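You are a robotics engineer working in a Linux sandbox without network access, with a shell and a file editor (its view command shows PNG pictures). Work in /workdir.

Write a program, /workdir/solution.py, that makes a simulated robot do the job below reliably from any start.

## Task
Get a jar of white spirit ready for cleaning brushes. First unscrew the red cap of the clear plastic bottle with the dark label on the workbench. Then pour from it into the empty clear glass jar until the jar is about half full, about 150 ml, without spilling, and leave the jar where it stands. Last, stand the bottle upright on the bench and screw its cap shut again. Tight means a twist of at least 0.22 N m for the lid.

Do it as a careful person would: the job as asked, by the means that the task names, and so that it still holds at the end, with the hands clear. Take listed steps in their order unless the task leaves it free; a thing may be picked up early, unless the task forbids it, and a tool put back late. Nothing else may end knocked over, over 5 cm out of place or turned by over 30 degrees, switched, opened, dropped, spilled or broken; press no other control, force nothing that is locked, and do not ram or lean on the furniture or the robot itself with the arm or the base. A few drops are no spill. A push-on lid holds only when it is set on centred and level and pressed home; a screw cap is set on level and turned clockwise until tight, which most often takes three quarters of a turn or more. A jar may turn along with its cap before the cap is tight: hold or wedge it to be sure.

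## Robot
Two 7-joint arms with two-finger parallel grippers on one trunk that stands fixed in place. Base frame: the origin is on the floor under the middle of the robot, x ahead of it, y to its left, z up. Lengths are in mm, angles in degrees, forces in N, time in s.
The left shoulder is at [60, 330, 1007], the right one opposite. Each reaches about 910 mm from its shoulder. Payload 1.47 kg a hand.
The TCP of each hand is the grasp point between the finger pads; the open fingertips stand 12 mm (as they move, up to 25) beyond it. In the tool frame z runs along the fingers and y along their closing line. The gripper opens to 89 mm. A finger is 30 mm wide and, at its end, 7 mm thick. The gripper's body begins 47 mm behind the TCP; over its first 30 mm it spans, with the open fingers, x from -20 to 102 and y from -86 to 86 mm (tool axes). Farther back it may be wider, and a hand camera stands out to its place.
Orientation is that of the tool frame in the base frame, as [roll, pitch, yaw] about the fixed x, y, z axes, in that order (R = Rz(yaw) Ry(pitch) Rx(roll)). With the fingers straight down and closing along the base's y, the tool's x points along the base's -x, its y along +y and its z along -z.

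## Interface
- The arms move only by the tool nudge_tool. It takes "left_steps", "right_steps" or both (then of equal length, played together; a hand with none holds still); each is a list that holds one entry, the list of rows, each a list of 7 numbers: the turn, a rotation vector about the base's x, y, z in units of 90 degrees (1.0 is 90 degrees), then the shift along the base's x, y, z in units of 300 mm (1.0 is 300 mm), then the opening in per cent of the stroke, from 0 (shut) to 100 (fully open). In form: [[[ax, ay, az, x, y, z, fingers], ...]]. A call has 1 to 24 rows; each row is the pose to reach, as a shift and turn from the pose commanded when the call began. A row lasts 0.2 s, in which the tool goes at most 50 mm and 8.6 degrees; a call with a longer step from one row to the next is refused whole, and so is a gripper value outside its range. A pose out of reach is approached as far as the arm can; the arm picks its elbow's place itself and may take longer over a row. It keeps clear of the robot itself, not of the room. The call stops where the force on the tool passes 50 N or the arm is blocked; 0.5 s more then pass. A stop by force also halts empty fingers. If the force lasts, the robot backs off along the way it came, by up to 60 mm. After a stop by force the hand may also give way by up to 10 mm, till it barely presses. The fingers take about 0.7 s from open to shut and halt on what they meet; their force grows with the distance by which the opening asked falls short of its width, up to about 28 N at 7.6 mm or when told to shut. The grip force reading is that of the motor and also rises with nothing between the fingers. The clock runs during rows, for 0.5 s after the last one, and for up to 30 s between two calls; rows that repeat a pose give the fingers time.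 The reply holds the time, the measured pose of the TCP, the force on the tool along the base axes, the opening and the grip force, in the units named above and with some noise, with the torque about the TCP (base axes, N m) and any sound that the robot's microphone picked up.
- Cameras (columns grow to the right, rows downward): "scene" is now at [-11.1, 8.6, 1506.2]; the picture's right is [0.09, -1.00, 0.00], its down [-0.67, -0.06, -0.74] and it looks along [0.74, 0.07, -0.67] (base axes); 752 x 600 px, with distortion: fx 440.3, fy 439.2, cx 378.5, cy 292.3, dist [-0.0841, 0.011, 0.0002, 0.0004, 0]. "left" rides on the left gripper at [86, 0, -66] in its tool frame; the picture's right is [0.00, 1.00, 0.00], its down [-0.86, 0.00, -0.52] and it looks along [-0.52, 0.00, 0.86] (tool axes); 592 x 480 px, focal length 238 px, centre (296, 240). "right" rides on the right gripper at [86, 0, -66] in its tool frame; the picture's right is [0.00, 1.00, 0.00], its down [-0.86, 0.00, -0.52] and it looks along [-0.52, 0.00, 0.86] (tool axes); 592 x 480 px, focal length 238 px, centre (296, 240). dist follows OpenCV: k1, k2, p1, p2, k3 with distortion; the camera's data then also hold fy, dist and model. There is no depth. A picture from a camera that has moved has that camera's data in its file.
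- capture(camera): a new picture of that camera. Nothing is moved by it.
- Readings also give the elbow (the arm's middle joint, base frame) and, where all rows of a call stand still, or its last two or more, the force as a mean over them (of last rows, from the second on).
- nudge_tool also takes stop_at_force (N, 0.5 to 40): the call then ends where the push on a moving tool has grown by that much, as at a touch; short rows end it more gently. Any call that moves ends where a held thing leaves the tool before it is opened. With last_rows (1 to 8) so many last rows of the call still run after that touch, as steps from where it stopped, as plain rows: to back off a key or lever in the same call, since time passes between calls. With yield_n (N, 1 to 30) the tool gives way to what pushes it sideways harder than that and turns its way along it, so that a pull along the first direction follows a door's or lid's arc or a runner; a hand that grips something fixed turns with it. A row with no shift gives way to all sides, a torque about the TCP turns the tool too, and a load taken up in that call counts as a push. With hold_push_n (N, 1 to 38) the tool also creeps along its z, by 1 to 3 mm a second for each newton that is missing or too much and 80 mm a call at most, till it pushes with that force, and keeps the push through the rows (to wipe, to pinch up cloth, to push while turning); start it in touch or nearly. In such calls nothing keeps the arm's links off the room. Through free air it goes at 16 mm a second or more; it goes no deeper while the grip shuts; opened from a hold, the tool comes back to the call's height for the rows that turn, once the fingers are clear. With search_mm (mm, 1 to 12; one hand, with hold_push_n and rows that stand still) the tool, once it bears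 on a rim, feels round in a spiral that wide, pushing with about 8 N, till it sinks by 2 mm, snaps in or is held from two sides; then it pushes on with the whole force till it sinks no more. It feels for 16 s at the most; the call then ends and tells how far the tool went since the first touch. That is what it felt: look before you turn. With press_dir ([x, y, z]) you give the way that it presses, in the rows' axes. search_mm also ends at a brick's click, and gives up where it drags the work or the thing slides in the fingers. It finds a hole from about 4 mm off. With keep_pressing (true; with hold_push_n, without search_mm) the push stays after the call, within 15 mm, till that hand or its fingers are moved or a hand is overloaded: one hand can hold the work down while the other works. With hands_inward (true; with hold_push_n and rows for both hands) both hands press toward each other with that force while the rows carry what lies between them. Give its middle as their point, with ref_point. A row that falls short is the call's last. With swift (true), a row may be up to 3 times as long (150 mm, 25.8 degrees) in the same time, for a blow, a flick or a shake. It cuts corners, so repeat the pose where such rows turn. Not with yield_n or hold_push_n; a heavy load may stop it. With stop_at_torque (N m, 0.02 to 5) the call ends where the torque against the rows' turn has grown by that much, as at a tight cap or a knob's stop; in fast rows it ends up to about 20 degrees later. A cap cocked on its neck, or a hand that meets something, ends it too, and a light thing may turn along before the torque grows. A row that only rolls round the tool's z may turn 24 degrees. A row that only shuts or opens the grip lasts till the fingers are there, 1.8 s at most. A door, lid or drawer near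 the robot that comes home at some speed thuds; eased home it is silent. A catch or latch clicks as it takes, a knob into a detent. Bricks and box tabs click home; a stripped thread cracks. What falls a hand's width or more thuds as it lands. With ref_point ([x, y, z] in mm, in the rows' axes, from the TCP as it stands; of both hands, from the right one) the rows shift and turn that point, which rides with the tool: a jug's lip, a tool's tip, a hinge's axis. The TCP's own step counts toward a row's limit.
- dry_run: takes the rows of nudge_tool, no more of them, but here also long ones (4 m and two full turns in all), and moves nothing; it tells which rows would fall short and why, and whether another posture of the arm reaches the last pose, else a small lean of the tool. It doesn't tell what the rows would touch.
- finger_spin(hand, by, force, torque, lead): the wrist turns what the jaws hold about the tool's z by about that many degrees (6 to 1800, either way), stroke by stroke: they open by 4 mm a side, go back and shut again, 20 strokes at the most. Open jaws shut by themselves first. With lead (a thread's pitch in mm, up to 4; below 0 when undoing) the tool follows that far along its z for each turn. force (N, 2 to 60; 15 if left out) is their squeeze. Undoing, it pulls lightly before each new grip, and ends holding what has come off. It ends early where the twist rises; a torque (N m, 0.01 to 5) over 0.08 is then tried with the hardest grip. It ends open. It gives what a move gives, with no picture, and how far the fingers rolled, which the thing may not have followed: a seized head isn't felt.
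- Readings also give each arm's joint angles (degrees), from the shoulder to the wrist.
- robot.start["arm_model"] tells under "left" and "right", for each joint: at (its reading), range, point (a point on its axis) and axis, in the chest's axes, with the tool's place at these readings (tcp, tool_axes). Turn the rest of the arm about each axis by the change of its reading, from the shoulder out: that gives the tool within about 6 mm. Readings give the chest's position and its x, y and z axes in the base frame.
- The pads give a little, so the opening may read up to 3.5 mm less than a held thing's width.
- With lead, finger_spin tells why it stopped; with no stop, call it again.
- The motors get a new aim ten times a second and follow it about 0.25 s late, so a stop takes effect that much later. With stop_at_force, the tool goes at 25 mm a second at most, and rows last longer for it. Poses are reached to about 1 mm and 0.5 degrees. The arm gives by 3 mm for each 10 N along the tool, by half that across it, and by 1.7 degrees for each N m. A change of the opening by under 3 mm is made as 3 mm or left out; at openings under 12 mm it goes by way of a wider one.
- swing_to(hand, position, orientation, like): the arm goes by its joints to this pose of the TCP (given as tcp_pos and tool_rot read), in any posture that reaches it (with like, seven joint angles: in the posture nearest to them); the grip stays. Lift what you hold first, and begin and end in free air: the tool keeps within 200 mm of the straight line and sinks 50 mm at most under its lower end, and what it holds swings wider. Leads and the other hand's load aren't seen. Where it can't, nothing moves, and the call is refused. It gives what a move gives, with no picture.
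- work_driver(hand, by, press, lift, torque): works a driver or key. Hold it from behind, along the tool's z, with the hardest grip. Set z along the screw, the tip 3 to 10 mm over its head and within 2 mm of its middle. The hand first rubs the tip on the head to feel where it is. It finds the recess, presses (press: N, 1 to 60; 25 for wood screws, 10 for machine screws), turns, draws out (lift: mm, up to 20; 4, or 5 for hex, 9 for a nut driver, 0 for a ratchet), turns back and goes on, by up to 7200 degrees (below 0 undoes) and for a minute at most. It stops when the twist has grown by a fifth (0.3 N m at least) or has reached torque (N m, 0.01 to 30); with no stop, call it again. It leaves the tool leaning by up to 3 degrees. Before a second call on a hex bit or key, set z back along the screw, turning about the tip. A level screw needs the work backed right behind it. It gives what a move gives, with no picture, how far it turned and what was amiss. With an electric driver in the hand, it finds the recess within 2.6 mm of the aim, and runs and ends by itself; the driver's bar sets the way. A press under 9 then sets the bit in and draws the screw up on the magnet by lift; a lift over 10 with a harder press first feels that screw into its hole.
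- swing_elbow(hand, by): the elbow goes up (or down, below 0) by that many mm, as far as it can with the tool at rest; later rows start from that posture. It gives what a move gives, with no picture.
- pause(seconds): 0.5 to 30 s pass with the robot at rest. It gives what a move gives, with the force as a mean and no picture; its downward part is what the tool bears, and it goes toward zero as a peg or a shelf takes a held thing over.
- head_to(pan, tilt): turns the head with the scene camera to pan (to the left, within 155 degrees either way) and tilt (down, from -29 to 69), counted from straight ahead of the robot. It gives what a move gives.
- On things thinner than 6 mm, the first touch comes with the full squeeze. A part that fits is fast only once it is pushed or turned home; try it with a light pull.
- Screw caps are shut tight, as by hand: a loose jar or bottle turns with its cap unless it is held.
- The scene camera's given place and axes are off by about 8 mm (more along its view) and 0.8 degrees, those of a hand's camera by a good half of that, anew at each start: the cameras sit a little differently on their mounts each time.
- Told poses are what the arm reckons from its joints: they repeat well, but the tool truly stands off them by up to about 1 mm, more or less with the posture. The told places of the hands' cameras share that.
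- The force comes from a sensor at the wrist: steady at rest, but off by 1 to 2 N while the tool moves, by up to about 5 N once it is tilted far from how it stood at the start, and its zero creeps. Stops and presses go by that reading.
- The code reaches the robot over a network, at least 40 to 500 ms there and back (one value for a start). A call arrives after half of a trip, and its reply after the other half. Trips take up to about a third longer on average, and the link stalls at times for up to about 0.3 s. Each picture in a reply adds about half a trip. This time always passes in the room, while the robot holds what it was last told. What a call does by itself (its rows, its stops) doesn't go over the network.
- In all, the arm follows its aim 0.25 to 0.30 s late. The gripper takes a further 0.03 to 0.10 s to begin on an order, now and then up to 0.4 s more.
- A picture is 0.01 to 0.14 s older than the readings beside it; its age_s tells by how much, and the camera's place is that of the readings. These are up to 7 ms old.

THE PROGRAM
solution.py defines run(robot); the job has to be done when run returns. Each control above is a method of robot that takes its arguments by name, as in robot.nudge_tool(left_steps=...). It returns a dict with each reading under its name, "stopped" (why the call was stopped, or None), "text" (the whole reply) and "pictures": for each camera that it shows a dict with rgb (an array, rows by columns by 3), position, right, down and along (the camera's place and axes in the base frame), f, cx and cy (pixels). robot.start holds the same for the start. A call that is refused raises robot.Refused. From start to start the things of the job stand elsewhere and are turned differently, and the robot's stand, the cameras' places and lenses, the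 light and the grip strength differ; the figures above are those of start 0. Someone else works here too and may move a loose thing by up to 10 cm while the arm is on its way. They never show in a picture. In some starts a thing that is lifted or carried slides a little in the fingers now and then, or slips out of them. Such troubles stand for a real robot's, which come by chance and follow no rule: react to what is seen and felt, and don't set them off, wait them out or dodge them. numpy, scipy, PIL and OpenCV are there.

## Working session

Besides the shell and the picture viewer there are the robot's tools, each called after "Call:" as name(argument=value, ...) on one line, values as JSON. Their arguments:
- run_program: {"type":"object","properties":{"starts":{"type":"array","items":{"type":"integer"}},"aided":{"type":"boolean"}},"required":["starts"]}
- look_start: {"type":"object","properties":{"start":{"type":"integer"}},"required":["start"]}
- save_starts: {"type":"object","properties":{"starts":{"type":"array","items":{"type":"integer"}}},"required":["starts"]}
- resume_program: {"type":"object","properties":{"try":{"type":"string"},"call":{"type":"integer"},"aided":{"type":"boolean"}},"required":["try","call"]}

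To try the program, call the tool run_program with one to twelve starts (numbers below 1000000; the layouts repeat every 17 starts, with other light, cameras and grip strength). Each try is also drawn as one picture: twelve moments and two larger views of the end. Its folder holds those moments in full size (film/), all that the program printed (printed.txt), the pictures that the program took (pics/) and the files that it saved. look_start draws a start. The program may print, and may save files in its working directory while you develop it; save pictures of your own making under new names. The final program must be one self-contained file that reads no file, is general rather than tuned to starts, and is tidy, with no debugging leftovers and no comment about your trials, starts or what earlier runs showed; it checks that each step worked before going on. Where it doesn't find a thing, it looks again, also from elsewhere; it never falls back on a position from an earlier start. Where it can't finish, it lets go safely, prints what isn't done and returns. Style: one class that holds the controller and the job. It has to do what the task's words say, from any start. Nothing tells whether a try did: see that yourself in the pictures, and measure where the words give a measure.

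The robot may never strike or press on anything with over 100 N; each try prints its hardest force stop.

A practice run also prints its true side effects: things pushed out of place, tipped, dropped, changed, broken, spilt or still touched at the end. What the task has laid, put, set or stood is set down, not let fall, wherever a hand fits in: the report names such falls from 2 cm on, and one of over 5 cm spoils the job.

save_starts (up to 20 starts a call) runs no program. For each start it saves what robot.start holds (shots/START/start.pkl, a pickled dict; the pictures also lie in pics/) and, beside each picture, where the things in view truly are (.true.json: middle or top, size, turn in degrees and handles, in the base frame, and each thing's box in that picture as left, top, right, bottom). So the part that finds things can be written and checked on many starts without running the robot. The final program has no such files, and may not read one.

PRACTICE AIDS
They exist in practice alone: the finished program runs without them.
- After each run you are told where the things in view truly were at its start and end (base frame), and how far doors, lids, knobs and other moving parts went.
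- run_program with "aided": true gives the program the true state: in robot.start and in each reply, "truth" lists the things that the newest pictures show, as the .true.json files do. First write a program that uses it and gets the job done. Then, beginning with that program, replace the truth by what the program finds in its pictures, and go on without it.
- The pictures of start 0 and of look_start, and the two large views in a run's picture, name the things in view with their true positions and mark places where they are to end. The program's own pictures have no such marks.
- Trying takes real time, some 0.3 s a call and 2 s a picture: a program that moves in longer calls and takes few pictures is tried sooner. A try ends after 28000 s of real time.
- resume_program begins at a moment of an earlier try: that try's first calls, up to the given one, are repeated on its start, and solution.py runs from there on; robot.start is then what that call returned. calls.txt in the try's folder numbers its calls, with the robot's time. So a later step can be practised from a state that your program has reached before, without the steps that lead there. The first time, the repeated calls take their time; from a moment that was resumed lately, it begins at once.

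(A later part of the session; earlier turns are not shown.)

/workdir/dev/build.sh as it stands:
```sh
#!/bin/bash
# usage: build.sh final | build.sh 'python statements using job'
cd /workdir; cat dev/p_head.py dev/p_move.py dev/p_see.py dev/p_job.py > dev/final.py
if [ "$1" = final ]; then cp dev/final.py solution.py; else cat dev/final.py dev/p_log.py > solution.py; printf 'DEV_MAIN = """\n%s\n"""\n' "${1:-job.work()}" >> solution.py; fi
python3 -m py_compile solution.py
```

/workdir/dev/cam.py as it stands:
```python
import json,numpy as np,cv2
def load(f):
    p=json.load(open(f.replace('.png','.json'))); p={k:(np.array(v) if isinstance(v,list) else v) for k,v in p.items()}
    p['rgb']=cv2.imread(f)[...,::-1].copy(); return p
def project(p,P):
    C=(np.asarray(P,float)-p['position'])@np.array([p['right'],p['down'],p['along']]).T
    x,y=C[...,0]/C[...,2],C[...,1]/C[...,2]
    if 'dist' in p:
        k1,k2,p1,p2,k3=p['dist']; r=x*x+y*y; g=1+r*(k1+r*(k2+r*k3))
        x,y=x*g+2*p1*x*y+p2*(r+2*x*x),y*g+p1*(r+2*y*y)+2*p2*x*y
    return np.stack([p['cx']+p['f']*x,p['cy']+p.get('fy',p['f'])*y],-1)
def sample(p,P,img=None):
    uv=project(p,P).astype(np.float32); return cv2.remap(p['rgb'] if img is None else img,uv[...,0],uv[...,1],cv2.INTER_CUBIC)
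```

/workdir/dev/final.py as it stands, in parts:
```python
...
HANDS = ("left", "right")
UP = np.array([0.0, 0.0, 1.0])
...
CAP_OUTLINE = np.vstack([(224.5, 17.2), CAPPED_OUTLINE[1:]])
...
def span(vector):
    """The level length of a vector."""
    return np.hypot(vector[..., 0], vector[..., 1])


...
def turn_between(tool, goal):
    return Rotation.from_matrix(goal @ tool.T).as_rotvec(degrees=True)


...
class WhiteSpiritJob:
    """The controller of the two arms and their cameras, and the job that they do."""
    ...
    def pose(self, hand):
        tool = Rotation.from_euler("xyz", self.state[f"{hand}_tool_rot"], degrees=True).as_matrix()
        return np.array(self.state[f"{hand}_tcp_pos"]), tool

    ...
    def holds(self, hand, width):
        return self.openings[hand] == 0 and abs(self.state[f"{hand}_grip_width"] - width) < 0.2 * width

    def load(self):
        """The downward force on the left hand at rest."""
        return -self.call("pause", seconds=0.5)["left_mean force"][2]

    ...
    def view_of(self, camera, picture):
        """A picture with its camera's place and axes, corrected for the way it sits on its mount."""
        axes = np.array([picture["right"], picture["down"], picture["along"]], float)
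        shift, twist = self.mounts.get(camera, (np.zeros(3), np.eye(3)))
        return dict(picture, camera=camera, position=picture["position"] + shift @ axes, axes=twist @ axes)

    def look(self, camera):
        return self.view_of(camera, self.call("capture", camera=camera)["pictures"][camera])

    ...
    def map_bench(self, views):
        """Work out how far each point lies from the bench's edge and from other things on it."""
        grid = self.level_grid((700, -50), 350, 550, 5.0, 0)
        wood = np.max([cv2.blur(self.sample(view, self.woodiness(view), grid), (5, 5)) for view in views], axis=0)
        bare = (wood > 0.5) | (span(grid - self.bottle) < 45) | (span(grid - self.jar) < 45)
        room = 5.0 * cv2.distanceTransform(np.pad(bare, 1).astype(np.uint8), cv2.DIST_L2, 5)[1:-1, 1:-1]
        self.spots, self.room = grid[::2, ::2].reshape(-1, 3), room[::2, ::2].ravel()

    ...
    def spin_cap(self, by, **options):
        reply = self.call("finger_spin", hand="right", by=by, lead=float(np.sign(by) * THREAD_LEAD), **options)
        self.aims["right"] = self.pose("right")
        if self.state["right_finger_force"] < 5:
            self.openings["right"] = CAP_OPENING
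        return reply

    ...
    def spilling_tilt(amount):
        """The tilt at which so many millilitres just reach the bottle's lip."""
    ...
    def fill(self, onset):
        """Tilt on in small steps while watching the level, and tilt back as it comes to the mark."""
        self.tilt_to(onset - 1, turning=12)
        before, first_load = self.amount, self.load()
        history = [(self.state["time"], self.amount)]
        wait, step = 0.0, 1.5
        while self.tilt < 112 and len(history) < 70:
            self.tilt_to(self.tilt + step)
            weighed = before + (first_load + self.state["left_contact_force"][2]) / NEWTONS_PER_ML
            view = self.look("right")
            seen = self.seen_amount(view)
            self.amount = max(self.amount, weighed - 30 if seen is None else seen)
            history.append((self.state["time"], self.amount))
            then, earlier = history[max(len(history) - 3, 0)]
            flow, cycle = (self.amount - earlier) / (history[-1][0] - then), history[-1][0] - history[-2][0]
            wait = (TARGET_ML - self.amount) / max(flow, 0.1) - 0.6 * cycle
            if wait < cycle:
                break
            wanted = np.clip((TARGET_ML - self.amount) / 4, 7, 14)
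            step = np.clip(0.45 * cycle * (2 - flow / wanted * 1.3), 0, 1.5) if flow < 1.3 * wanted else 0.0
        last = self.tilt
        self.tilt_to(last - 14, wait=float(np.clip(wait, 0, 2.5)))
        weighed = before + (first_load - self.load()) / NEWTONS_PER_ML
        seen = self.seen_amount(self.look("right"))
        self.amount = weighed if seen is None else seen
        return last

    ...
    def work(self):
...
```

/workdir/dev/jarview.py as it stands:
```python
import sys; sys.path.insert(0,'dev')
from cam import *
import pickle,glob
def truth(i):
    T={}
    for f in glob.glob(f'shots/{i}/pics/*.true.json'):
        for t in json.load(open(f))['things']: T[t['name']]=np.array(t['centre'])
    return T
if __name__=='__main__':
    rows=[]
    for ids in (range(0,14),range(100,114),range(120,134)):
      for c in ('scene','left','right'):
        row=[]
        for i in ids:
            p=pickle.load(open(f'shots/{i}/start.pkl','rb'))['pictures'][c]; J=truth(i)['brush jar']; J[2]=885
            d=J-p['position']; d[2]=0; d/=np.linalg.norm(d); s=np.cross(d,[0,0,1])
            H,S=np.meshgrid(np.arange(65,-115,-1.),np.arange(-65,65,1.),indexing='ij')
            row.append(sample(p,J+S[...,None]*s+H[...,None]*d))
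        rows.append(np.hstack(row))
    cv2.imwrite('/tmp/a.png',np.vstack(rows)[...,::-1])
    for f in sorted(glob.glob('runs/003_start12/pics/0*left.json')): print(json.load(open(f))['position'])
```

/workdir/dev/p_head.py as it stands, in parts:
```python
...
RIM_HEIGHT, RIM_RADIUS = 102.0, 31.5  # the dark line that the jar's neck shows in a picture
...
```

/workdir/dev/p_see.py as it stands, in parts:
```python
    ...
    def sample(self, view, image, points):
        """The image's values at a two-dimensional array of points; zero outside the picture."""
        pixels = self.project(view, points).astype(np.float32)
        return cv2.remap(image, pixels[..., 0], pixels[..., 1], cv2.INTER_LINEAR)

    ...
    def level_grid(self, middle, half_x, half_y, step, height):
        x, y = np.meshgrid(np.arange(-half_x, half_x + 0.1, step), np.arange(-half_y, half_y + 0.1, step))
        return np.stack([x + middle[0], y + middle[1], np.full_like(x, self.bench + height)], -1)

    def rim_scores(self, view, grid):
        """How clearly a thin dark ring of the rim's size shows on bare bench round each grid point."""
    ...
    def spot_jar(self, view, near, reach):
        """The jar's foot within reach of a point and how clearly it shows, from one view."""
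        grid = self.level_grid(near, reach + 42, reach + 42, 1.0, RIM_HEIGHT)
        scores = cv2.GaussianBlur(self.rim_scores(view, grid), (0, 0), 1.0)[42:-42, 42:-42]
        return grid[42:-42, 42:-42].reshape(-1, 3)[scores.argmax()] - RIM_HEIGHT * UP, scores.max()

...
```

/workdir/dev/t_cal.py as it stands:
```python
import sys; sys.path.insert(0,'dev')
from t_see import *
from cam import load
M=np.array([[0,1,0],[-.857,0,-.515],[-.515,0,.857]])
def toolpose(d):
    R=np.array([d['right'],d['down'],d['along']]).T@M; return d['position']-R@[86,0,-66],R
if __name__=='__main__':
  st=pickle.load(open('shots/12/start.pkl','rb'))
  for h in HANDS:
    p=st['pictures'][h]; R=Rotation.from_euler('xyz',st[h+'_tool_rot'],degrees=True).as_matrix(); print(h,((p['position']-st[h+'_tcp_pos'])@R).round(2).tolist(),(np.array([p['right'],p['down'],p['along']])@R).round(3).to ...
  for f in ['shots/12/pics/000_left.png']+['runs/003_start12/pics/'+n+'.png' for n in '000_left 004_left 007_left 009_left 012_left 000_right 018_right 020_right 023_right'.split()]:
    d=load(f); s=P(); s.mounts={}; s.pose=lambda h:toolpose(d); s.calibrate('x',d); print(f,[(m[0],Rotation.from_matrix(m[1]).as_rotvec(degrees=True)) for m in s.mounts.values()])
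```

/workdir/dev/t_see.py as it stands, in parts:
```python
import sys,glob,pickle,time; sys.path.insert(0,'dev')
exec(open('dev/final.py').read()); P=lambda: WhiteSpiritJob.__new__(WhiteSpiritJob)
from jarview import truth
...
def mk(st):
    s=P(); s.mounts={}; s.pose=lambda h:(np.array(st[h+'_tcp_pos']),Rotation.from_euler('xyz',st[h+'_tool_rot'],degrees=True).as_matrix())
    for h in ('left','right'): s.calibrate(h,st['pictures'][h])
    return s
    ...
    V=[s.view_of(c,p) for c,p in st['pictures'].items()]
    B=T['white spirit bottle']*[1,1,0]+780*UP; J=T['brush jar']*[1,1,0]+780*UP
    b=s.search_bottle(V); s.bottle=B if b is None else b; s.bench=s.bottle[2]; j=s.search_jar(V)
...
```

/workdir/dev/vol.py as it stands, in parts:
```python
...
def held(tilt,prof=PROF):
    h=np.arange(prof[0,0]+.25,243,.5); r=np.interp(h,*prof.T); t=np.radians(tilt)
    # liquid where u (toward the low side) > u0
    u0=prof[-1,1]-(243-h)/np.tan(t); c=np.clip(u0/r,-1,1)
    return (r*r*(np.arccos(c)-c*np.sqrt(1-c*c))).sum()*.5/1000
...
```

```bash
cd /workdir && cat > dev/mock.py <<'E'
import sys,pickle; sys.path.insert(0,'dev')
exec(open('dev/final.py').read())
from jarview import truth
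warnings.simplefilter('ignore'); np.set_printoptions(precision=0,suppress=True,linewidth=200)
class Mock:
    class Refused(Exception): pass
    def __init__(m,i):
        m.start=pickle.load(open(f'shots/{i}/start.pkl','rb')); T=truth(i); m.B=T['white spirit bottle']*[1,1,0]+780*UP; m.J=T['brush jar']*[1,1,0]+780*UP; m.BR=np.eye(3)
        m.p={h:(np.array(m.start[h+'_tcp_pos']),Rotation.from_euler('xyz',m.start[h+'_tool_rot'],degrees=True).as_matrix()) for h in HANDS}
        m.w={h:88.8 for h in HANDS}; m.held={}; m.t=0; m.vol=400; m.jar=0; m.cap='on'; m.low=1e9; m.near=1e9; m.calls=0; m.pics=0; m.tilts=[]
    def reply(m,stopped=None,dt=0,**k):
        m.t+=dt+.3; m.calls+=1; r=dict(time=m.t,stopped=stopped,text='',pictures={},**k)
        for h in HANDS:
            f=[0,0,-(0.4+m.vol*.00765) if h in m.held and m.B[2]>780.5 else 0]
            r.update({h+'_tcp_pos':m.p[h][0].tolist(),h+'_tool_rot':Rotation.from_matrix(m.p[h][1]).as_euler('xyz',degrees=True).tolist(),h+'_grip_width':m.w[h],h+'_finger_force':28*(m.w[h] in (34,75)),h+'_contact_force':f,h+'_mean force':f})
        return r
    def flow(m,dt):
        tilt=np.degrees(np.arccos(np.clip(m.BR[2,2],-1,1)))
        for _ in range(int(round(dt/.1))):
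            q=1.3*max(tilt-WhiteSpiritJob.spilling_tilt(m.vol),0)**1.8*.1 if tilt>50 else 0; m.vol-=q; m.jar+=q
    def nudge_tool(m,stop_at_force=None,**k):
        h='left' if 'left_steps' in k else 'right'; rows=np.array(k[h+'_steps'][0]); assert 1<=len(rows)<=24; p0,R0=m.p[h]
        for r in rows:
            p,R=p0+r[3:6]*300,Rotation.from_rotvec(r[:3]*90,degrees=True).as_matrix()@R0
            assert np.linalg.norm(p-m.p[h][0])<=50 and np.linalg.norm(turn_between(m.p[h][1],R))<=8.6
            m.p[h]=p,R
            if r[6]==0 and m.w[h] not in (34,75,0):
                up=(p-m.B)[2]; m.w[h]=0 if span(p-m.B)>8 else 34 if up>200 else 75
                if m.w[h] and not m.held: m.held[h]=((m.B-p)@R,R.T@m.BR)
            if r[6]>0:
                m.w[h]=r[6]*.888; m.held.pop(h,None)
                if h=='right' and m.cap=='held': m.cap='loose'
            if h in m.held:
                m.B,m.BR=p+R@m.held[h][0],R@m.held[h][1]; low=m.B[2]-38*np.sqrt(max(0,1-m.BR[2,2]**2))
                if m.BR[2,2]<.99: m.low=min(m.low,low-780)
                elif low<890: m.near=min(m.near,span(m.B-m.J)-75)
                if stop_at_force and m.B[2]<780:
                    m.p[h]=p+UP*(780-m.B[2]),R; m.B[2]=780; return m.reply('stopped in row: force',1)
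            if h=='right' and m.cap=='held' and stop_at_force and p[2]<780+245+8: return m.reply('stopped in row: force',1)
            m.flow(.2); m.t+=.2
        m.flow(.8); return m.reply(dt=.5)
    def dry_run(m,**k): return m.reply()
    def pause(m,seconds): m.flow(seconds+.8); return m.reply(dt=seconds+.5)
    def head_to(m,**k): return m.reply(dt=1)
    def swing_to(m,hand,position,orientation,like): m.p[hand]=np.array(position,float),Rotation.from_euler('xyz',orientation,degrees=True).as_matrix(); return m.reply(dt=5)
    def finger_spin(m,hand,by,**k):
        if by<0: m.cap='held'; m.p[hand]=m.p[hand][0]+9*UP,m.p[hand][1]; return m.reply('it has come off its thread and is still held',40)
        m.cap='tight'; m.w[hand]=50; return m.reply('the twist at the wrist rose to the torque asked for',40)
class Job(WhiteSpiritJob):
    def look(s,c): s.robot.pics+=1; s.robot.flow(.5); s.robot.t+=.5; return s.view_of(c,s.robot.start['pictures'][c])
    def survey(s,views): s.bottle,s.jar,s.bench=s.robot.B.copy(),s.robot.J.copy(),780.; s.map_bench([s.view_of(c,p) for c,p in s.robot.start['pictures'].items()])
    def track_jar(s,v): s.jar=s.robot.J.copy(); return True
    def spot_red(s,v,o,g,sl,axes=None): return (g if o is CAP_OUTLINE else s.robot.B.copy()),None
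    def fit_outline(s,*a): return s.robot.B.copy(),0
    def spot_neck(s,v,r): return s.robot.B.copy()
    def seen_amount(s,v): s.robot.tilts.append(round(s.tilt,1)); return s.robot.jar if s.robot.jar>30 else None
    def way_round_jar(s,*a): s.corner=super().way_round_jar(*a); return s.corner
if __name__=='__main__':
  import matplotlib
  for i in range(17):
    m=Mock(i); B0=m.B.copy(); j=Job(m); j.corner=None; j.work()
    print(i,B0[:2],'J',m.J[:2],'W',m.B,'via',j.corner,'az',round(j.azimuth),'jar',round(m.jar),m.cap,'low',round(m.low),'near',round(m.near),'t',round(m.t),m.calls,m.pics)
  print(np.array(m.tilts).tolist())
E
sed -i '/import matplotlib/d' dev/mock.py; python3 dev/mock.py | grep -v "^The jar"
```

```text
0 [ 841. -271.] J [646.   0.] W [ 650. -230.  780.] via [ 650. -230.  780.] az -38 jar 150 tight low 34 near 155 t 228 74 31
1 [780.  -5.] J [725. 244.] W [ 620. -120.  780.] via [ 620. -120.  780.] az -39 jar 150 tight low 34 near 180 t 229 74 31
2 [ 701. -103.] J [664. 284.] W [ 620. -120.  780.] via [ 620. -120.  780.] az -39 jar 150 tight low 34 near 314 t 229 74 31
3 [ 675. -343.] J [715. 193.] W [ 610. -270.  780.] via [ 610. -270.  780.] az -47 jar 150 tight low 34 near 400 t 231 74 31
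4 [817.  28.] J [658.  14.] W [ 650. -230.  780.] via [ 650. -230.  780.] az -44 jar 150 tight low 34 near 51 t 229 74 31
5 [639.  54.] J [547. 304.] W [ 620. -120.  780.] via [ 620. -120.  780.] az -39 jar 150 tight low 34 near 191 t 231 74 31
6 [812.   2.] J [671. 130.] W [ 630. -150.  780.] via [ 630. -150.  780.] az -40 jar 150 tight low 34 near 114 t 229 74 31
7 [731.  24.] J [778. 324.] W [ 620. -120.  780.] via [ 620. -120.  780.] az -39 jar 150 tight low 34 near 229 t 232 74 31
8 [ 593. -193.] J [765. 191.] W [ 593. -193.  780.] via None az -44 jar 150 tight low 34 near 346 t 213 64 28
9 [ 643. -203.] J [596.  41.] W [ 643. -203.  780.] via None az -30 jar 150 tight low 34 near 173 t 211 64 28
10 [755. -96.] J [624. 236.] W [ 650. -220.  780.] via [ 650. -220.  780.] az -43 jar 150 tight low 34 near 282 t 232 74 31
11 [ 614. -298.] J [709.  26.] W [ 614. -298.  780.] via None az -49 jar 150 tight low 34 near 263 t 214 64 28
12 [ 587. -164.] J [641. 259.] W [ 587. -164.  780.] via None az -43 jar 150 tight low 34 near 351 t 214 64 28
13 [ 689. -144.] J [746. 174.] W [ 630. -150.  780.] via [ 630. -150.  780.] az -40 jar 150 tight low 34 near 248 t 227 74 31
14 [ 596. -332.] J [726. 216.] W [ 570. -300.  780.] via [ 570. -300.  780.] az -51 jar 150 tight low 34 near 464 t 232 74 31
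15 [ 680. -238.] J [552. -50.] W [ 570. -290.  780.] via [ 570. -290.  780.] az -39 jar 150 tight low 34 near 150 t 228 74 31
16 [ 655. -219.] J [621. -13.] W [ 655. -219.  780.] via None az -31 jar 150 tight low 34 near 134 t 211 64 28
[85.9, 86.8, 88.2, 89.5, 90.2, 90.5, 91.0, 91.6, 92.1, 78.1, 90.6, 91.2, 77.2]
```

```bash
cd /workdir && dev/build.sh 'job.look_around(); job.take_bottle(); job.look("left"); job.look("scene")'
```

```text
(no output)
```

Call:
run_program(starts=[4,15,14,9], aided=true)

```text
start 4: the program ran to its end; ended at 62 s after 30 calls; force stops 0; side effects: white spirit is still touched; picture: runs/008_start4/film.png
truly, at the start (base frame, mm): white spirit bottle middle [817.0, 28.0, 901.0], turned 48.0 degrees; brush jar middle [658.0, 14.0, 834.0], turned 51.0 degrees
truly, at the end (base frame, mm): white spirit bottle middle [652.0, -229.0, 902.0], turned 34.0 degrees; brush jar middle [658.0, 14.0, 834.0], turned 51.0 degrees; lid middle [652.0, -229.0, 1016.0], turned 34.0 degrees; pencil middle [800.0, -620.0, 784.0], turned -78.0 degrees
 -250.0]}
#18 [3s] t=42.1 nudge_tool right p=[650.2, -229.3, 1026.3] F=[-0.45, 0.04, -0.5] w=89.0/88.3 q=[-75, 18, 81, 122, -94, 7, 77] {"right joints allow a turn about the tool's z of": [100.0, -250.0]}
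#19 [4s] t=44.5 nudge_tool right p=[610.4, -236.8, 1103.7] F=[-0.7, 0.0, 0.6] w=89.0/88.3 q=[-103, 30, 116, 129, -74, 21, 54] {"right joints allow a turn about the tool's z of": [170.0, -230.0]}
#20 [4s] t=47.4 nudge_tool right p=[651.5, -229.3, 1094.9] F=[0.5, -0.1, 0.3] w=89.0/88.3 q=[-22, 42, 66, 54, -39, 102, 17] {"right joints allow a turn about the tool's z of": [170.0, -200.0]}
#21 [2s] t=47.4 capture right TRUE bottle=[651, -229, 901]/0 sh jar=[658, 14, 834]/0 lid=[651, -229, 1015]/0
    track_jar (True, array([658. ,  15. , 780.5]))
    check_bottle (array([ 652.1, -227.1,  780.6]), 3.6)
#22 [7s] t=52.8 nudge_tool left p=[572.6, -150.6, 909.8] F=[-0.8, -0.2, 1.5] w=89.0/88.3 q=[-92, -84, 113, 108, 13, -65, 63] {"left joints allow a turn about the tool's z of": [280.0, -170.0]}
#23 [3s] t=52.8 capture left TRUE bottle=[651, -229, 901]/0 sh jar=[658, 14, 834]/0 lid=[651, -229, 1015]/0
    track_jar (False, array([658. ,  15. , 780.5]))
    check_bottle (array([ 650.9, -232.2,  779.4]), 5.3)
#24 [2s] t=55.0 nudge_tool left p=[609.7, -191.6, 908.6] F=[-0.5, 0.4, 1.7] w=89.0/88.3 q=[-98, -86, 113, 93, 13, -57, 62] {"left joints allow a turn about the tool's z of": [280.0, -170.0]}
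#25 [1s] t=55.0 capture right TRUE bottle=[651, -229, 901]/0 sh jar=[658, 14, 834]/0 lid=[651, -229, 1015]/0
    track_jar (True, array([658. ,  16. , 778.9]))
    check_bottle (array([ 651. , -227.2,  778.9]), 2.9)
#26 [2s] t=57.5 nudge_tool left p=[650.6, -226.6, 908.9] F=[-0.4, 0.4, 1.4] w=89.0/88.3 q=[-107, -90, 112, 75, 14, -48, 62] {"left joints allow a turn about the tool's z of": [280.0, -170.0]}
#27 [2s] t=58.9 pause left p=[650.6, -226.5, 908.8] F=[-0.21, 0.32, 1.47] w=89.0/88.3 q=[-107, -90, 112, 75, 14, -48, 62]
#28 [4s] t=60.7 nudge_tool left p=[649.9, -227.2, 909.1] F=[-0.8, 0.24, 2.64] w=73.6/88.3 q=[-107, -90, 111, 75, 14, -48, 62] {"left joints allow a turn about the tool's z of": [280.0, -170.0]}
    grip_body (array([ 651. , -227.2,  778.9]), np.float64(-43.25227242377846))
#29 [2s] t=60.7 capture left TRUE bottle=[652, -229, 902]/0 sh jar=[658, 14, 834]/0 lid=[652, -229, 1016]/0 pencil=[800, -620, 784]/0
#30 [3s] t=60.7 capture scene TRUE bottle=[652, -229, 902]/0 sh jar=[658, 14, 834]/0 lid=[652, -229, 1016]/0 pencil=[800, -620, 784]/0
real end 13:07:08

start 15: the program ran to its end; ended at 48 s after 30 calls; force stops 0; side effects: white spirit is still touched; picture: runs/008_start15/film.png
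truly, at the start (base frame, mm): white spirit bottle middle [680.0, -238.0, 901.0], turned 158.0 degrees; brush jar middle [552.0, -50.0, 834.0], turned -59.0 degrees; lid middle [680.0, -238.0, 1015.0], turned 158.0 degrees
truly, at the end (base frame, mm): white spirit bottle middle [570.0, -301.0, 902.0], turned 153.0 degrees; brush jar middle [552.0, -50.0, 834.0], turned -59.0 degrees; lid middle [570.0, -301.0, 1016.0], turned 153.0 degrees; pencil middle [700.0, -670.0, 784.0], turned -78.0 degrees
 -220.0]}
#18 [3s] t=31.6 nudge_tool right p=[571.0, -299.9, 1025.7] F=[-0.03, 0.29, 0.03] w=88.8/88.4 q=[-107, 34, 117, 133, -55, 37, 39] {"right joints allow a turn about the tool's z of": [170.0, -220.0]}
#19 [1s] t=33.0 nudge_tool right p=[541.3, -301.9, 1117.4] F=[-0.1, 0.1, 0.4] w=88.8/88.4 q=[-112, 42, 131, 127, -50, 55, 35] {"right joints allow a turn about the tool's z of": [170.0, -220.0]}
#20 [2s] t=35.2 nudge_tool right p=[570.0, -300.1, 1096.6] F=[0.0, -0.2, 0.3] w=88.8/88.4 q=[-61, 23, 81, 87, -22, 89, 16] {"right joints allow a turn about the tool's z of": [170.0, -210.0]}
#21 [2s] t=35.2 capture right TRUE bottle=[569, -301, 901]/0 sh jar=[552, -50, 834]/0 lid=[569, -301, 1015]/0
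    track_jar (True, array([551. , -51. , 781.7]))
    check_bottle (array([ 569.6, -299.8,  781.3]), 0.4)
#22 [5s] t=40.4 nudge_tool left p=[485.1, -230.4, 911.2] F=[-0.2, 0.4, 0.2] w=88.8/88.4 q=[-69, -94, 104, 113, 22, -43, 73] {"left joints allow a turn about the tool's z of": [290.0, -180.0]}
#23 [2s] t=40.4 capture left TRUE bottle=[569, -301, 901]/0 sh jar=[552, -50, 834]/0 lid=[569, -301, 1015]/0
    track_jar (False, array([551. , -51. , 781.7]))
    check_bottle (array([ 567.9, -304. ,  779.5]), 4.5)
#24 [1s] t=42.1 nudge_tool left p=[525.3, -267.5, 909.4] F=[-0.3, 0.4, 0.3] w=88.8/88.4 q=[-78, -97, 102, 98, 23, -37, 72] {"left joints allow a turn about the tool's z of": [290.0, -180.0]}
#25 [1s] t=42.1 capture right TRUE bottle=[569, -301, 901]/0 sh jar=[552, -50, 834]/0 lid=[569, -301, 1015]/0
    track_jar (True, array([551. , -49. , 779.3]))
    check_bottle (array([ 568.5, -299.9,  779.3]), 2.6)
#26 [2s] t=44.1 nudge_tool left p=[568.0, -299.9, 909.1] F=[0.3, -0.2, 0.5] w=88.8/88.4 q=[-88, -99, 98, 82, 24, -31, 71] {"left joints allow a turn about the tool's z of": [300.0, -180.0]}
#27 [1s] t=45.3 pause left p=[568.1, -299.5, 909.1] F=[0.03, 0.07, 0.56] w=88.8/88.4 q=[-88, -99, 98, 82, 24, -31, 71]
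#28 [3s] t=47.3 nudge_tool left p=[568.4, -300.0, 909.3] F=[-0.25, 0.14, 0.53] w=73.5/88.4 q=[-88, -99, 98, 81, 24, -31, 71] {"left joints allow a turn about the tool's z of": [300.0, -180.0]}
    grip_body (array([ 568.5, -299.9,  779.3]), np.float64(-39.03150234783546))
#29 [2s] t=47.3 capture left TRUE bottle=[570, -301, 902]/0 sh jar=[552, -50, 834]/0 lid=[570, -301, 1016]/0 pencil=[700, -670, 784]/0
#30 [2s] t=47.3 capture scene TRUE bottle=[570, -301, 902]/0 sh jar=[552, -50, 834]/0 lid=[570, -301, 1016]/0 pencil=[700, -670, 784]/0
real end 13:06:41

start 14: the program ran to its end; ended at 46 s after 30 calls; force stops 0; side effects: white spirit is still touched; picture: runs/008_start14/film.png
truly, at the start (base frame, mm): white spirit bottle middle [596.0, -332.0, 901.0], turned -94.0 degrees; brush jar middle [726.0, 216.0, 834.0], turned 141.0 degrees; lid middle [596.0, -332.0, 1015.0], turned -94.0 degrees
truly, at the end (base frame, mm): white spirit bottle middle [571.0, -300.0, 902.0], turned -91.0 degrees; brush jar middle [726.0, 216.0, 834.0], turned 141.0 degrees; lid middle [570.0, -300.0, 1016.0], turned -91.0 degrees; pencil middle [700.0, -620.0, 784.0], turned -78.0 degrees; bench brush middle [808.0, -704.0, 810.0], turned 110.0 degrees
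, -0.38] w=88.7/88.7 q=[-106, 36, 116, 133, -59, 39, 41] {"right joints allow a turn about the tool's z of": [170.0, -220.0]}
#19 [1s] t=32.5 nudge_tool right p=[541.1, -301.5, 1116.7] F=[-0.2, 0.0, 0.1] w=88.7/88.7 q=[-109, 44, 130, 127, -52, 56, 36] {"right joints allow a turn about the tool's z of": [170.0, -220.0]}
#20 [2s] t=34.6 nudge_tool right p=[569.7, -299.1, 1095.6] F=[-0.1, -0.3, -0.3] w=88.7/88.7 q=[-62, 26, 84, 86, -26, 91, 18] {"right joints allow a turn about the tool's z of": [170.0, -210.0]}
#21 [1s] t=34.6 capture right TRUE bottle=[571, -300, 901]/0 sh jar=[726, 216, 834]/0 lid=[571, -300, 1015]/0
    track_jar (False, array([771. , 232. , 780.4]))
    check_bottle (array([ 571. , -300.5,  781.1]), 1.1)
#22 [6s] t=39.4 nudge_tool left p=[501.2, -215.0, 911.6] F=[0.4, 0.1, 0.0] w=88.7/88.7 q=[-84, -84, 113, 109, 13, -65, 64] {"left joints allow a turn about the tool's z of": [280.0, -170.0]}
#23 [1s] t=39.4 capture left TRUE bottle=[571, -300, 901]/0 sh jar=[726, 216, 834]/0 lid=[571, -300, 1015]/0
    track_jar (False, array([771. , 232. , 780.4]))
    check_bottle (array([ 570.5, -298.6,  782.4]), 2.0)
#24 [2s] t=40.9 nudge_tool left p=[536.6, -257.2, 912.9] F=[0.0, 0.4, -0.5] w=88.7/88.7 q=[-90, -86, 112, 94, 13, -57, 63] {"left joints allow a turn about the tool's z of": [280.0, -170.0]}
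#25 [2s] t=40.9 capture right TRUE bottle=[571, -300, 901]/0 sh jar=[726, 216, 834]/0 lid=[571, -300, 1015]/0 pencil=[700, -620, 784]/0
    track_jar (False, array([771. , 232. , 782.6]))
    check_bottle (array([ 571.7, -300.3,  782.6]), 0.1)
#26 [2s] t=42.7 nudge_tool left p=[571.6, -300.1, 912.9] F=[0.2, 0.5, -0.4] w=88.7/88.7 q=[-99, -90, 111, 75, 14, -47, 62] {"left joints allow a turn about the tool's z of": [280.0, -170.0]}
#27 [1s] t=43.9 pause left p=[571.1, -300.3, 912.9] F=[0.22, 0.12, -0.17] w=88.7/88.7 q=[-99, -90, 111, 75, 14, -47, 62]
#28 [3s] t=45.4 nudge_tool left p=[570.9, -300.0, 913.3] F=[-0.01, 0.26, 0.07] w=73.9/88.7 q=[-99, -90, 111, 75, 14, -48, 62] {"left joints allow a turn about the tool's z of": [280.0, -170.0]}
    grip_body (array([ 571.7, -300.3,  782.6]), np.float64(-50.9763872467366))
#29 [1s] t=45.4 capture left TRUE bottle=[571, -300, 902]/0 sh jar=[726, 216, 834]/0 lid=[570, -300, 1016]/0 pencil=[700, -620, 784]/0 brush=[808, -704, 810]/0
#30 [2s] t=45.4 capture scene TRUE bottle=[571, -300, 902]/0 sh jar=[726, 216, 834]/0 lid=[570, -300, 1016]/0 pencil=[700, -620, 784]/0 brush=[808, -704, 810]/0
real end 13:06:41

start 9: the program ran to its end; ended at 28 s after 17 calls; force stops 0; side effects: white spirit is still touched; picture: runs/008_start9/film.png
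truly, at the start (base frame, mm): white spirit bottle middle [643.0, -203.0, 901.0], turned -43.0 degrees; brush jar middle [596.0, 41.0, 834.0], turned 51.0 degrees; lid middle [643.0, -203.0, 1015.0], turned -43.0 degrees
truly, at the end (base frame, mm): white spirit bottle middle [643.0, -204.0, 902.0], turned -43.0 degrees; brush jar middle [596.0, 41.0, 834.0], turned 51.0 degrees; lid middle [643.0, -204.0, 1016.0], turned -43.0 degrees
26, -45, 84, 121, -33, -64, 70]
#4 [5s] t=13.3 swing_to right p=[519.3, -280.2, 1189.9] F=[-0.2, -0.2, 0.0] w=88.9/88.9 q=[-105, 52, 135, 122, -47, 61, 20]
#5 [1s] t=13.3 capture right TRUE bottle=[643, -203, 901]/0 sh jar=[596, 41, 834]/0 lid=[643, -203, 1015]/0
#6 [1s] t=13.3 capture scene TRUE bottle=[643, -203, 901]/0 sh jar=[596, 41, 834]/0 lid=[643, -203, 1015]/0
    survey (array([ 644.9, -203.3,  777.5]), array([598. ,  45. , 777.5]), ['left', 'right'])
#7 [3s] t=17.6 nudge_tool right p=[645.6, -202.7, 1093.2] F=[-0.1, -0.1, 0.3] w=88.9/88.9 q=[-20, 41, 64, 56, -37, 101, 17] {"right joints allow a turn about the tool's z of": [170.0, -200.0]}
#8 [1s] t=17.6 capture right TRUE bottle=[643, -203, 901]/0 sh jar=[596, 41, 834]/0 lid=[643, -203, 1015]/0
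    track_jar (True, array([600. ,  43. , 777.5]))
    check_bottle (array([ 643.7, -204.7,  779.4]), 1.8)
#9 [4s] t=22.0 nudge_tool left p=[548.3, -149.2, 909.7] F=[-0.1, 0.3, 0.5] w=88.9/88.9 q=[-74, -96, 104, 118, 21, -45, 76] {"left joints allow a turn about the tool's z of": [280.0, -180.0]}
#10 [2s] t=22.0 capture left TRUE bottle=[643, -203, 901]/0 sh jar=[596, 41, 834]/0 lid=[643, -203, 1015]/0
    track_jar (False, array([600. ,  43. , 777.5]))
    check_bottle (array([ 645.7, -201.6,  780.5]), 3.7)
#11 [1s] t=23.2 nudge_tool left p=[598.0, -175.4, 911.6] F=[0.1, 0.4, 0.1] w=88.9/88.9 q=[-84, -97, 102, 104, 20, -40, 75] {"left joints allow a turn about the tool's z of": [290.0, -180.0]}
#12 [1s] t=23.2 capture right TRUE bottle=[643, -203, 901]/0 sh jar=[596, 41, 834]/0 lid=[643, -203, 1015]/0
    track_jar (True, array([600.,  41., 781.]))
    check_bottle (array([ 644.5, -204.3,  781. ]), 1.9)
#13 [1s] t=24.9 nudge_tool left p=[643.7, -204.9, 911.2] F=[0.2, 0.2, 0.5] w=88.9/88.9 q=[-93, -98, 99, 88, 21, -34, 74] {"left joints allow a turn about the tool's z of": [290.0, -180.0]}
#14 [1s] t=26.0 pause left p=[643.6, -204.5, 911.3] F=[0.17, 0.45, 0.47] w=88.9/88.9 q=[-93, -98, 99, 88, 21, -34, 74]
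#15 [2s] t=27.7 nudge_tool left p=[643.7, -204.0, 911.5] F=[0.17, 0.84, 0.45] w=73.1/88.9 q=[-93, -98, 99, 88, 21, -34, 74] {"left joints allow a turn about the tool's z of": [290.0, -180.0]}
    grip_body (array([ 644.5, -204.3,  781. ]), np.float64(-30.48399337611037))
#16 [2s] t=27.7 capture left TRUE bottle=[643, -204, 902]/0 sh jar=[596, 41, 834]/0 lid=[643, -204, 1016]/0
#17 [1s] t=27.7 capture scene TRUE bottle=[643, -204, 902]/0 sh jar=[596, 41, 834]/0 lid=[643, -204, 1016]/0
real end 13:06:10
```

```bash
cd /workdir && for s in 14 4; do sed 's/ {"\(left\|right\) joints allow.*//' runs/008_start$s/printed.txt | cut -c1-250 | head -34; echo; done; ls runs/008_start14/pics/*.png | xargs -n1 basename | tr '\n' ' '
```

```text
real start 13:05:31
#1 [3s] t=2.8 nudge_tool left p=[391.7, 399.7, 1230.0] F=[0.0, -0.2, 0.1] w=88.7/88.7 q=[43, -25, -36, 90, -15, 110, -176]
#2 [2s] t=4.5 nudge_tool right p=[405.0, -280.4, 1230.2] F=[-0.1, 0.1, -0.3] w=88.7/88.7 q=[101, -41, -47, 86, -34, 120, -136]
#3 [6s] t=10.2 swing_to left p=[680.6, 399.8, 1189.5] F=[0.2, 0.3, 0.2] w=88.7/88.7 q=[-126, -45, 84, 121, -33, -63, 70]
#4 [7s] t=16.3 swing_to right p=[520.2, -280.0, 1189.6] F=[-0.1, -0.1, -0.1] w=88.7/88.7 q=[-106, 52, 135, 122, -46, 61, 19]
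#5 [2s] t=16.3 capture right TRUE bottle=[596, -332, 901]/0 sh jar=[726, 216, 834]/0 lid=[596, -332, 1015]/0
#6 [1s] t=16.3 capture scene TRUE bottle=[596, -332, 901]/0 sh jar=[726, 216, 834]/0 lid=[596, -332, 1015]/0
    survey (array([ 597. , -332. ,  777.4]), array([728. , 220. , 777.4]), ['left', 'right'])
#7 [3s] t=19.6 nudge_tool right p=[521.8, -331.3, 1128.9] F=[-0.2, -0.4, 0.2] w=88.7/88.7 q=[-115, 47, 135, 128, -52, 60, 37]
#8 [1s] t=19.6 capture right TRUE bottle=[596, -332, 901]/0 sh jar=[726, 216, 834]/0 lid=[596, -332, 1015]/0
    track_jar (False, array([728. , 220. , 777.4]))
    check_bottle (array([ 595.5, -333. ,  781. ]), 1.8)
#9 [1s] t=21.0 nudge_tool right p=[563.8, -333.0, 1071.2] F=[-0.2, -0.5, 0.0] w=88.7/88.7 q=[-110, 41, 122, 129, -56, 48, 38]
#10 [1s] t=21.0 capture right TRUE bottle=[596, -332, 901]/0 sh jar=[726, 216, 834]/0 lid=[596, -332, 1015]/0 pencil=[700, -620, 784]/0
    track_jar (False, array([728. , 220. , 777.4]))
    check_bottle (array([ 595.3, -332.8,  780.4]), 0.2)
#11 [1s] t=22.6 nudge_tool right p=[595.1, -333.0, 1025.6] F=[-0.3, -0.4, -0.5] w=88.7/88.7 q=[-103, 34, 110, 128, -58, 38, 40]
#12 [3s] t=24.3 nudge_tool right p=[594.9, -332.5, 1025.3] F=[-0.18, -0.05, 0.01] w=88.7/34.4 q=[-103, 34, 110, 128, -58, 38, 40]
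#13 [2s] t=24.3 capture scene TRUE bottle=[596, -332, 901]/0 sh jar=[726, 216, 834]/0 lid=[596, -332, 1015]/0 pencil=[700, -620, 784]/0 brush=[808, -704, 810]/0
    track_jar (True, array([771. , 232. , 780.4]))
    choose_station [ 570.  -300.   780.4]
    way_round_jar [ 570.  -300.   780.4]
#14 [2s] t=25.6 nudge_tool right p=[595.3, -333.3, 1043.7] F=[0.0, -0.3, -3.7] w=88.7/34.4 q=[-103, 35, 112, 127, -56, 41, 38]
#15 [2s] t=26.9 nudge_tool right p=[569.5, -299.7, 1043.8] F=[-0.4, -0.2, -3.7] w=88.7/34.4 q=[-106, 37, 118, 131, -57, 42, 40]
#16 [1s] t=27.8 nudge_tool right p=[569.3, -300.3, 1032.8] F=[0.0, -0.4, -3.5] w=88.7/34.4 q=[-106, 37, 117, 132, -58, 40, 40]
#17 [3s] t=29.7 nudge_tool right p=[570.0, -300.3, 1025.5] F=[-0.1, -0.2, -2.2] w=88.7/34.4 q=[-106, 36, 116, 133, -59, 39, 41] STOP: stopped in row 7 (right hand): the force on the tool changed by as much as was asked; the commanded pose now lies on
#18 [3s] t=31.2 nudge_tool right p=[569.5, -300.3, 1025.2] F=[-0.04, -0.36, -0.38] w=88.7/88.7 q=[-106, 36, 116, 133, -59, 39, 41]
#19 [1s] t=32.5 nudge_tool right p=[541.1, -301.5, 1116.7] F=[-0.2, 0.0, 0.1] w=88.7/88.7 q=[-109, 44, 130, 127, -52, 56, 36]
#20 [2s] t=34.6 nudge_tool right p=[569.7, -299.1, 1095.6] F=[-0.1, -0.3, -0.3] w=88.7/88.7 q=[-62, 26, 84, 86, -26, 91, 18]
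#21 [1s] t=34.6 capture right TRUE bottle=[571, -300, 901]/0 sh jar=[726, 216, 834]/0 lid=[571, -300, 1015]/0
    track_jar (False, array([771. , 232. , 780.4]))
    check_bottle (array([ 571. , -300.5,  781.1]), 1.1)
#22 [6s] t=39.4 nudge_tool left p=[501.2, -215.0, 911.6] F=[0.4, 0.1, 0.0] w=88.7/88.7 q=[-84, -84, 113, 109, 13, -65, 64]
#23 [1s] t=39.4 capture left TRUE bottle=[571, -300, 901]/0 sh jar=[726, 216, 834]/0 lid=[571, -300, 1015]/0

real start 13:05:30
#1 [3s] t=3.0 nudge_tool left p=[340.1, 399.6, 1229.8] F=[0.3, 0.2, -0.3] w=89.0/89.0 q=[64, -44, -35, 96, -28, 120, -157]
#2 [1s] t=4.5 nudge_tool right p=[352.8, -279.5, 1229.6] F=[0.1, 0.1, -0.1] w=89.0/89.0 q=[68, -34, -32, 96, -19, 113, -146]
#3 [6s] t=10.9 swing_to left p=[680.3, 399.8, 1190.2] F=[-1.0, 0.8, 1.7] w=89.0/89.0 q=[-126, -46, 84, 120, -33, -64, 71]
#4 [7s] t=16.4 swing_to right p=[519.4, -280.3, 1190.3] F=[-0.1, -0.1, 0.2] w=89.0/89.0 q=[-105, 53, 135, 122, -48, 62, 20]
#5 [2s] t=16.4 capture right TRUE bottle=[817, 28, 901]/0 sh jar=[658, 14, 834]/0 lid=[817, 28, 1015]/0
#6 [2s] t=16.4 capture scene TRUE bottle=[817, 28, 901]/0 sh jar=[658, 14, 834]/0 lid=[817, 28, 1015]/0
    survey (array([812.3,  26.8, 780.4]), array([655. ,  14. , 780.4]), ['left', 'right'])
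#7 [4s] t=22.4 nudge_tool right p=[717.0, -18.4, 1100.4] F=[-0.4, -0.3, 0.3] w=89.0/89.0 q=[-25, 32, 60, 93, -65, 22, 43]
#8 [2s] t=22.4 capture right TRUE bottle=[817, 28, 901]/0 sh jar=[658, 14, 834]/0 lid=[817, 28, 1015]/0
    track_jar (True, array([656. ,  16. , 780.4]))
    check_bottle (array([814.7,  28.7, 781. ]), 3.1)
#9 [2s] t=25.3 nudge_tool right p=[774.4, 10.6, 1059.3] F=[-0.4, -0.1, 0.0] w=89.0/89.0 q=[-12, 46, 53, 77, -71, 25, 42]
#10 [1s] t=25.3 capture right TRUE bottle=[817, 28, 901]/0 sh jar=[658, 14, 834]/0 lid=[817, 28, 1015]/0
    track_jar (False, array([656. ,  16. , 780.4]))
    check_bottle (array([816.1,  29.7, 780.5]), 1.7)
#11 [2s] t=28.4 nudge_tool right p=[816.8, 29.8, 1024.5] F=[-0.6, 0.0, 0.1] w=89.0/89.0 q=[-2, 58, 50, 62, -71, 26, 36]
#12 [3s] t=30.4 nudge_tool right p=[816.9, 29.3, 1025.6] F=[-0.62, -0.22, 0.14] w=89.0/33.9 q=[-2, 57, 50, 61, -70, 27, 36]
#13 [2s] t=30.4 capture scene TRUE bottle=[817, 28, 902]/0 sh jar=[658, 14, 834]/0 lid=[817, 29, 1016]/0
    track_jar (True, array([659. ,  15. , 780.5]))
    choose_station [ 650.  -230.   780.5]
    way_round_jar [ 650.  -230.   780.5]
#14 [3s] t=32.5 nudge_tool right p=[816.2, 30.2, 1042.7] F=[-0.2, -0.2, -3.6] w=89.0/33.9 q=[-2, 57, 51, 60, -69, 28, 34]
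#15 [7s] t=36.2 nudge_tool right p=[649.8, -230.0, 1043.6] F=[-0.3, 0.2, -3.4] w=89.0/33.9 q=[-77, 4, 79, 128, -54, -5, 47]
#16 [5s] t=38.2 nudge_tool right p=[649.8, -230.2, 1033.9] F=[-0.4, 0.0, -3.5] w=89.0/33.6 q=[-78, 18, 84, 123, -90, 7, 72]
#17 [4s] t=40.3 nudge_tool right p=[650.1, -229.8, 1026.4] F=[-0.1, 0.0, -2.8] w=89.0/33.6 q=[-75, 18, 81, 122, -93, 7, 76] STOP: stopped in row 6 (right hand): the force on the tool changed by as much as was asked; the commanded pose now lies on the
#18 [3s] t=42.1 nudge_tool right p=[650.2, -229.3, 1026.3] F=[-0.45, 0.04, -0.5] w=89.0/88.3 q=[-75, 18, 81, 122, -94, 7, 77]
#19 [4s] t=44.5 nudge_tool right p=[610.4, -236.8, 1103.7] F=[-0.7, 0.0, 0.6] w=89.0/88.3 q=[-103, 30, 116, 129, -74, 21, 54]
#20 [4s] t=47.4 nudge_tool right p=[651.5, -229.3, 1094.9] F=[0.5, -0.1, 0.3] w=89.0/88.3 q=[-22, 42, 66, 54, -39, 102, 17]
#21 [2s] t=47.4 capture right TRUE bottle=[651, -229, 901]/0 sh jar=[658, 14, 834]/0 lid=[651, -229, 1015]/0
    track_jar (True, array([658. ,  15. , 780.5]))
    check_bottle (array([ 652.1, -227.1,  780.6]), 3.6)
#22 [7s] t=52.8 nudge_tool left p=[572.6, -150.6, 909.8] F=[-0.8, -0.2, 1.5] w=89.0/88.3 q=[-92, -84, 113, 108, 13, -65, 63]
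#23 [3s] t=52.8 capture left TRUE bottle=[651, -229, 901]/0 sh jar=[658, 14, 834]/0 lid=[651, -229, 1015]/0

000_left.png 000_right.png 000_scene.png 007_right.png 008_scene.png 010_right.png 012_right.png 016_scene.png 025_right.png 028_left.png 031_right.png 035_left.png 036_scene.png 
```

View /workdir/runs/008_start4/film.png

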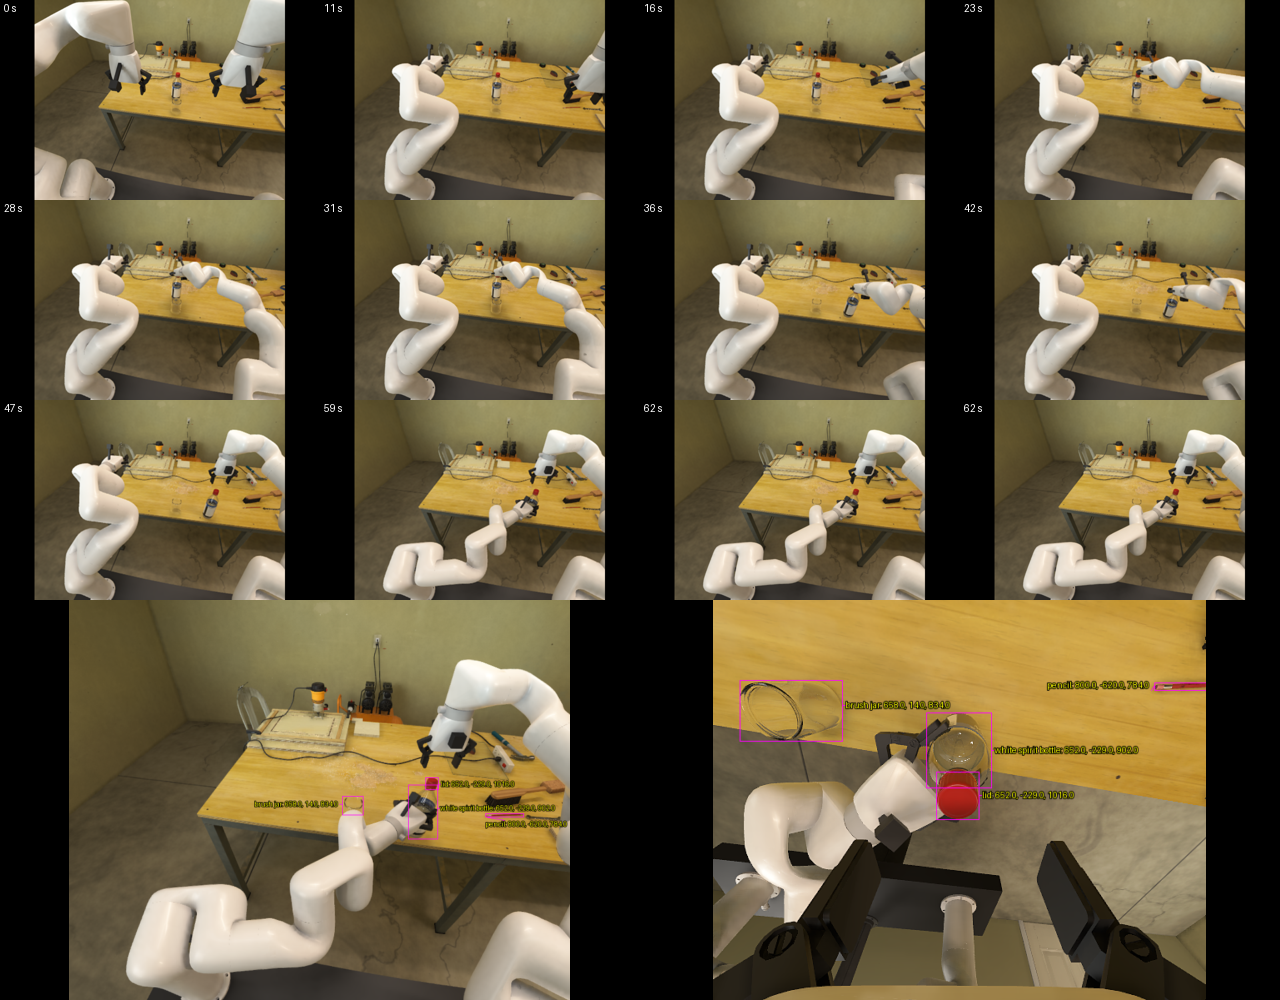

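```bash
cd /workdir && cat > /tmp/o.py <<'E'
import sys; sys.path.insert(0,'dev')
from t_cal import *
st=pickle.load(open('shots/14/start.pkl','rb')); s=mk(st); s.bench=780
out=[]
for f in ('016_scene','008_scene','000_scene'):
    v=s.view_of('scene',load(f'runs/008_start14/pics/{f}.png')); g=s.level_grid((726,216),170,170,1,RIM_HEIGHT)
    im=s.sample(v,v['rgb'],g)[...,::-1]; sc=s.rim_scores(v,g); print(f,s.spot_jar(v,np.array([726,216.]),130),s.spot_jar(v,np.array([726,216.]),15))
    out.append(np.vstack([im,cv2.cvtColor((sc*400).clip(0,255).astype(np.uint8),cv2.COLOR_GRAY2BGR)]))
cv2.imwrite('/tmp/a.png',np.hstack(out+[cv2.resize(cv2.imread('runs/008_start14/pics/016_scene.png'),(850,682))]))
E
python3 /tmp/o.py
```

```text
016_scene (array([772., 232., 780.]), np.float32(0.35062873)) (array([714., 213., 780.]), np.float32(0.10657371))
008_scene (array([772., 232., 780.]), np.float32(0.3834341)) (array([713., 224., 780.]), np.float32(0.11417786))
000_scene (array([772., 232., 780.]), np.float32(0.3880114)) (array([712., 230., 780.]), np.float32(0.10486794))
```

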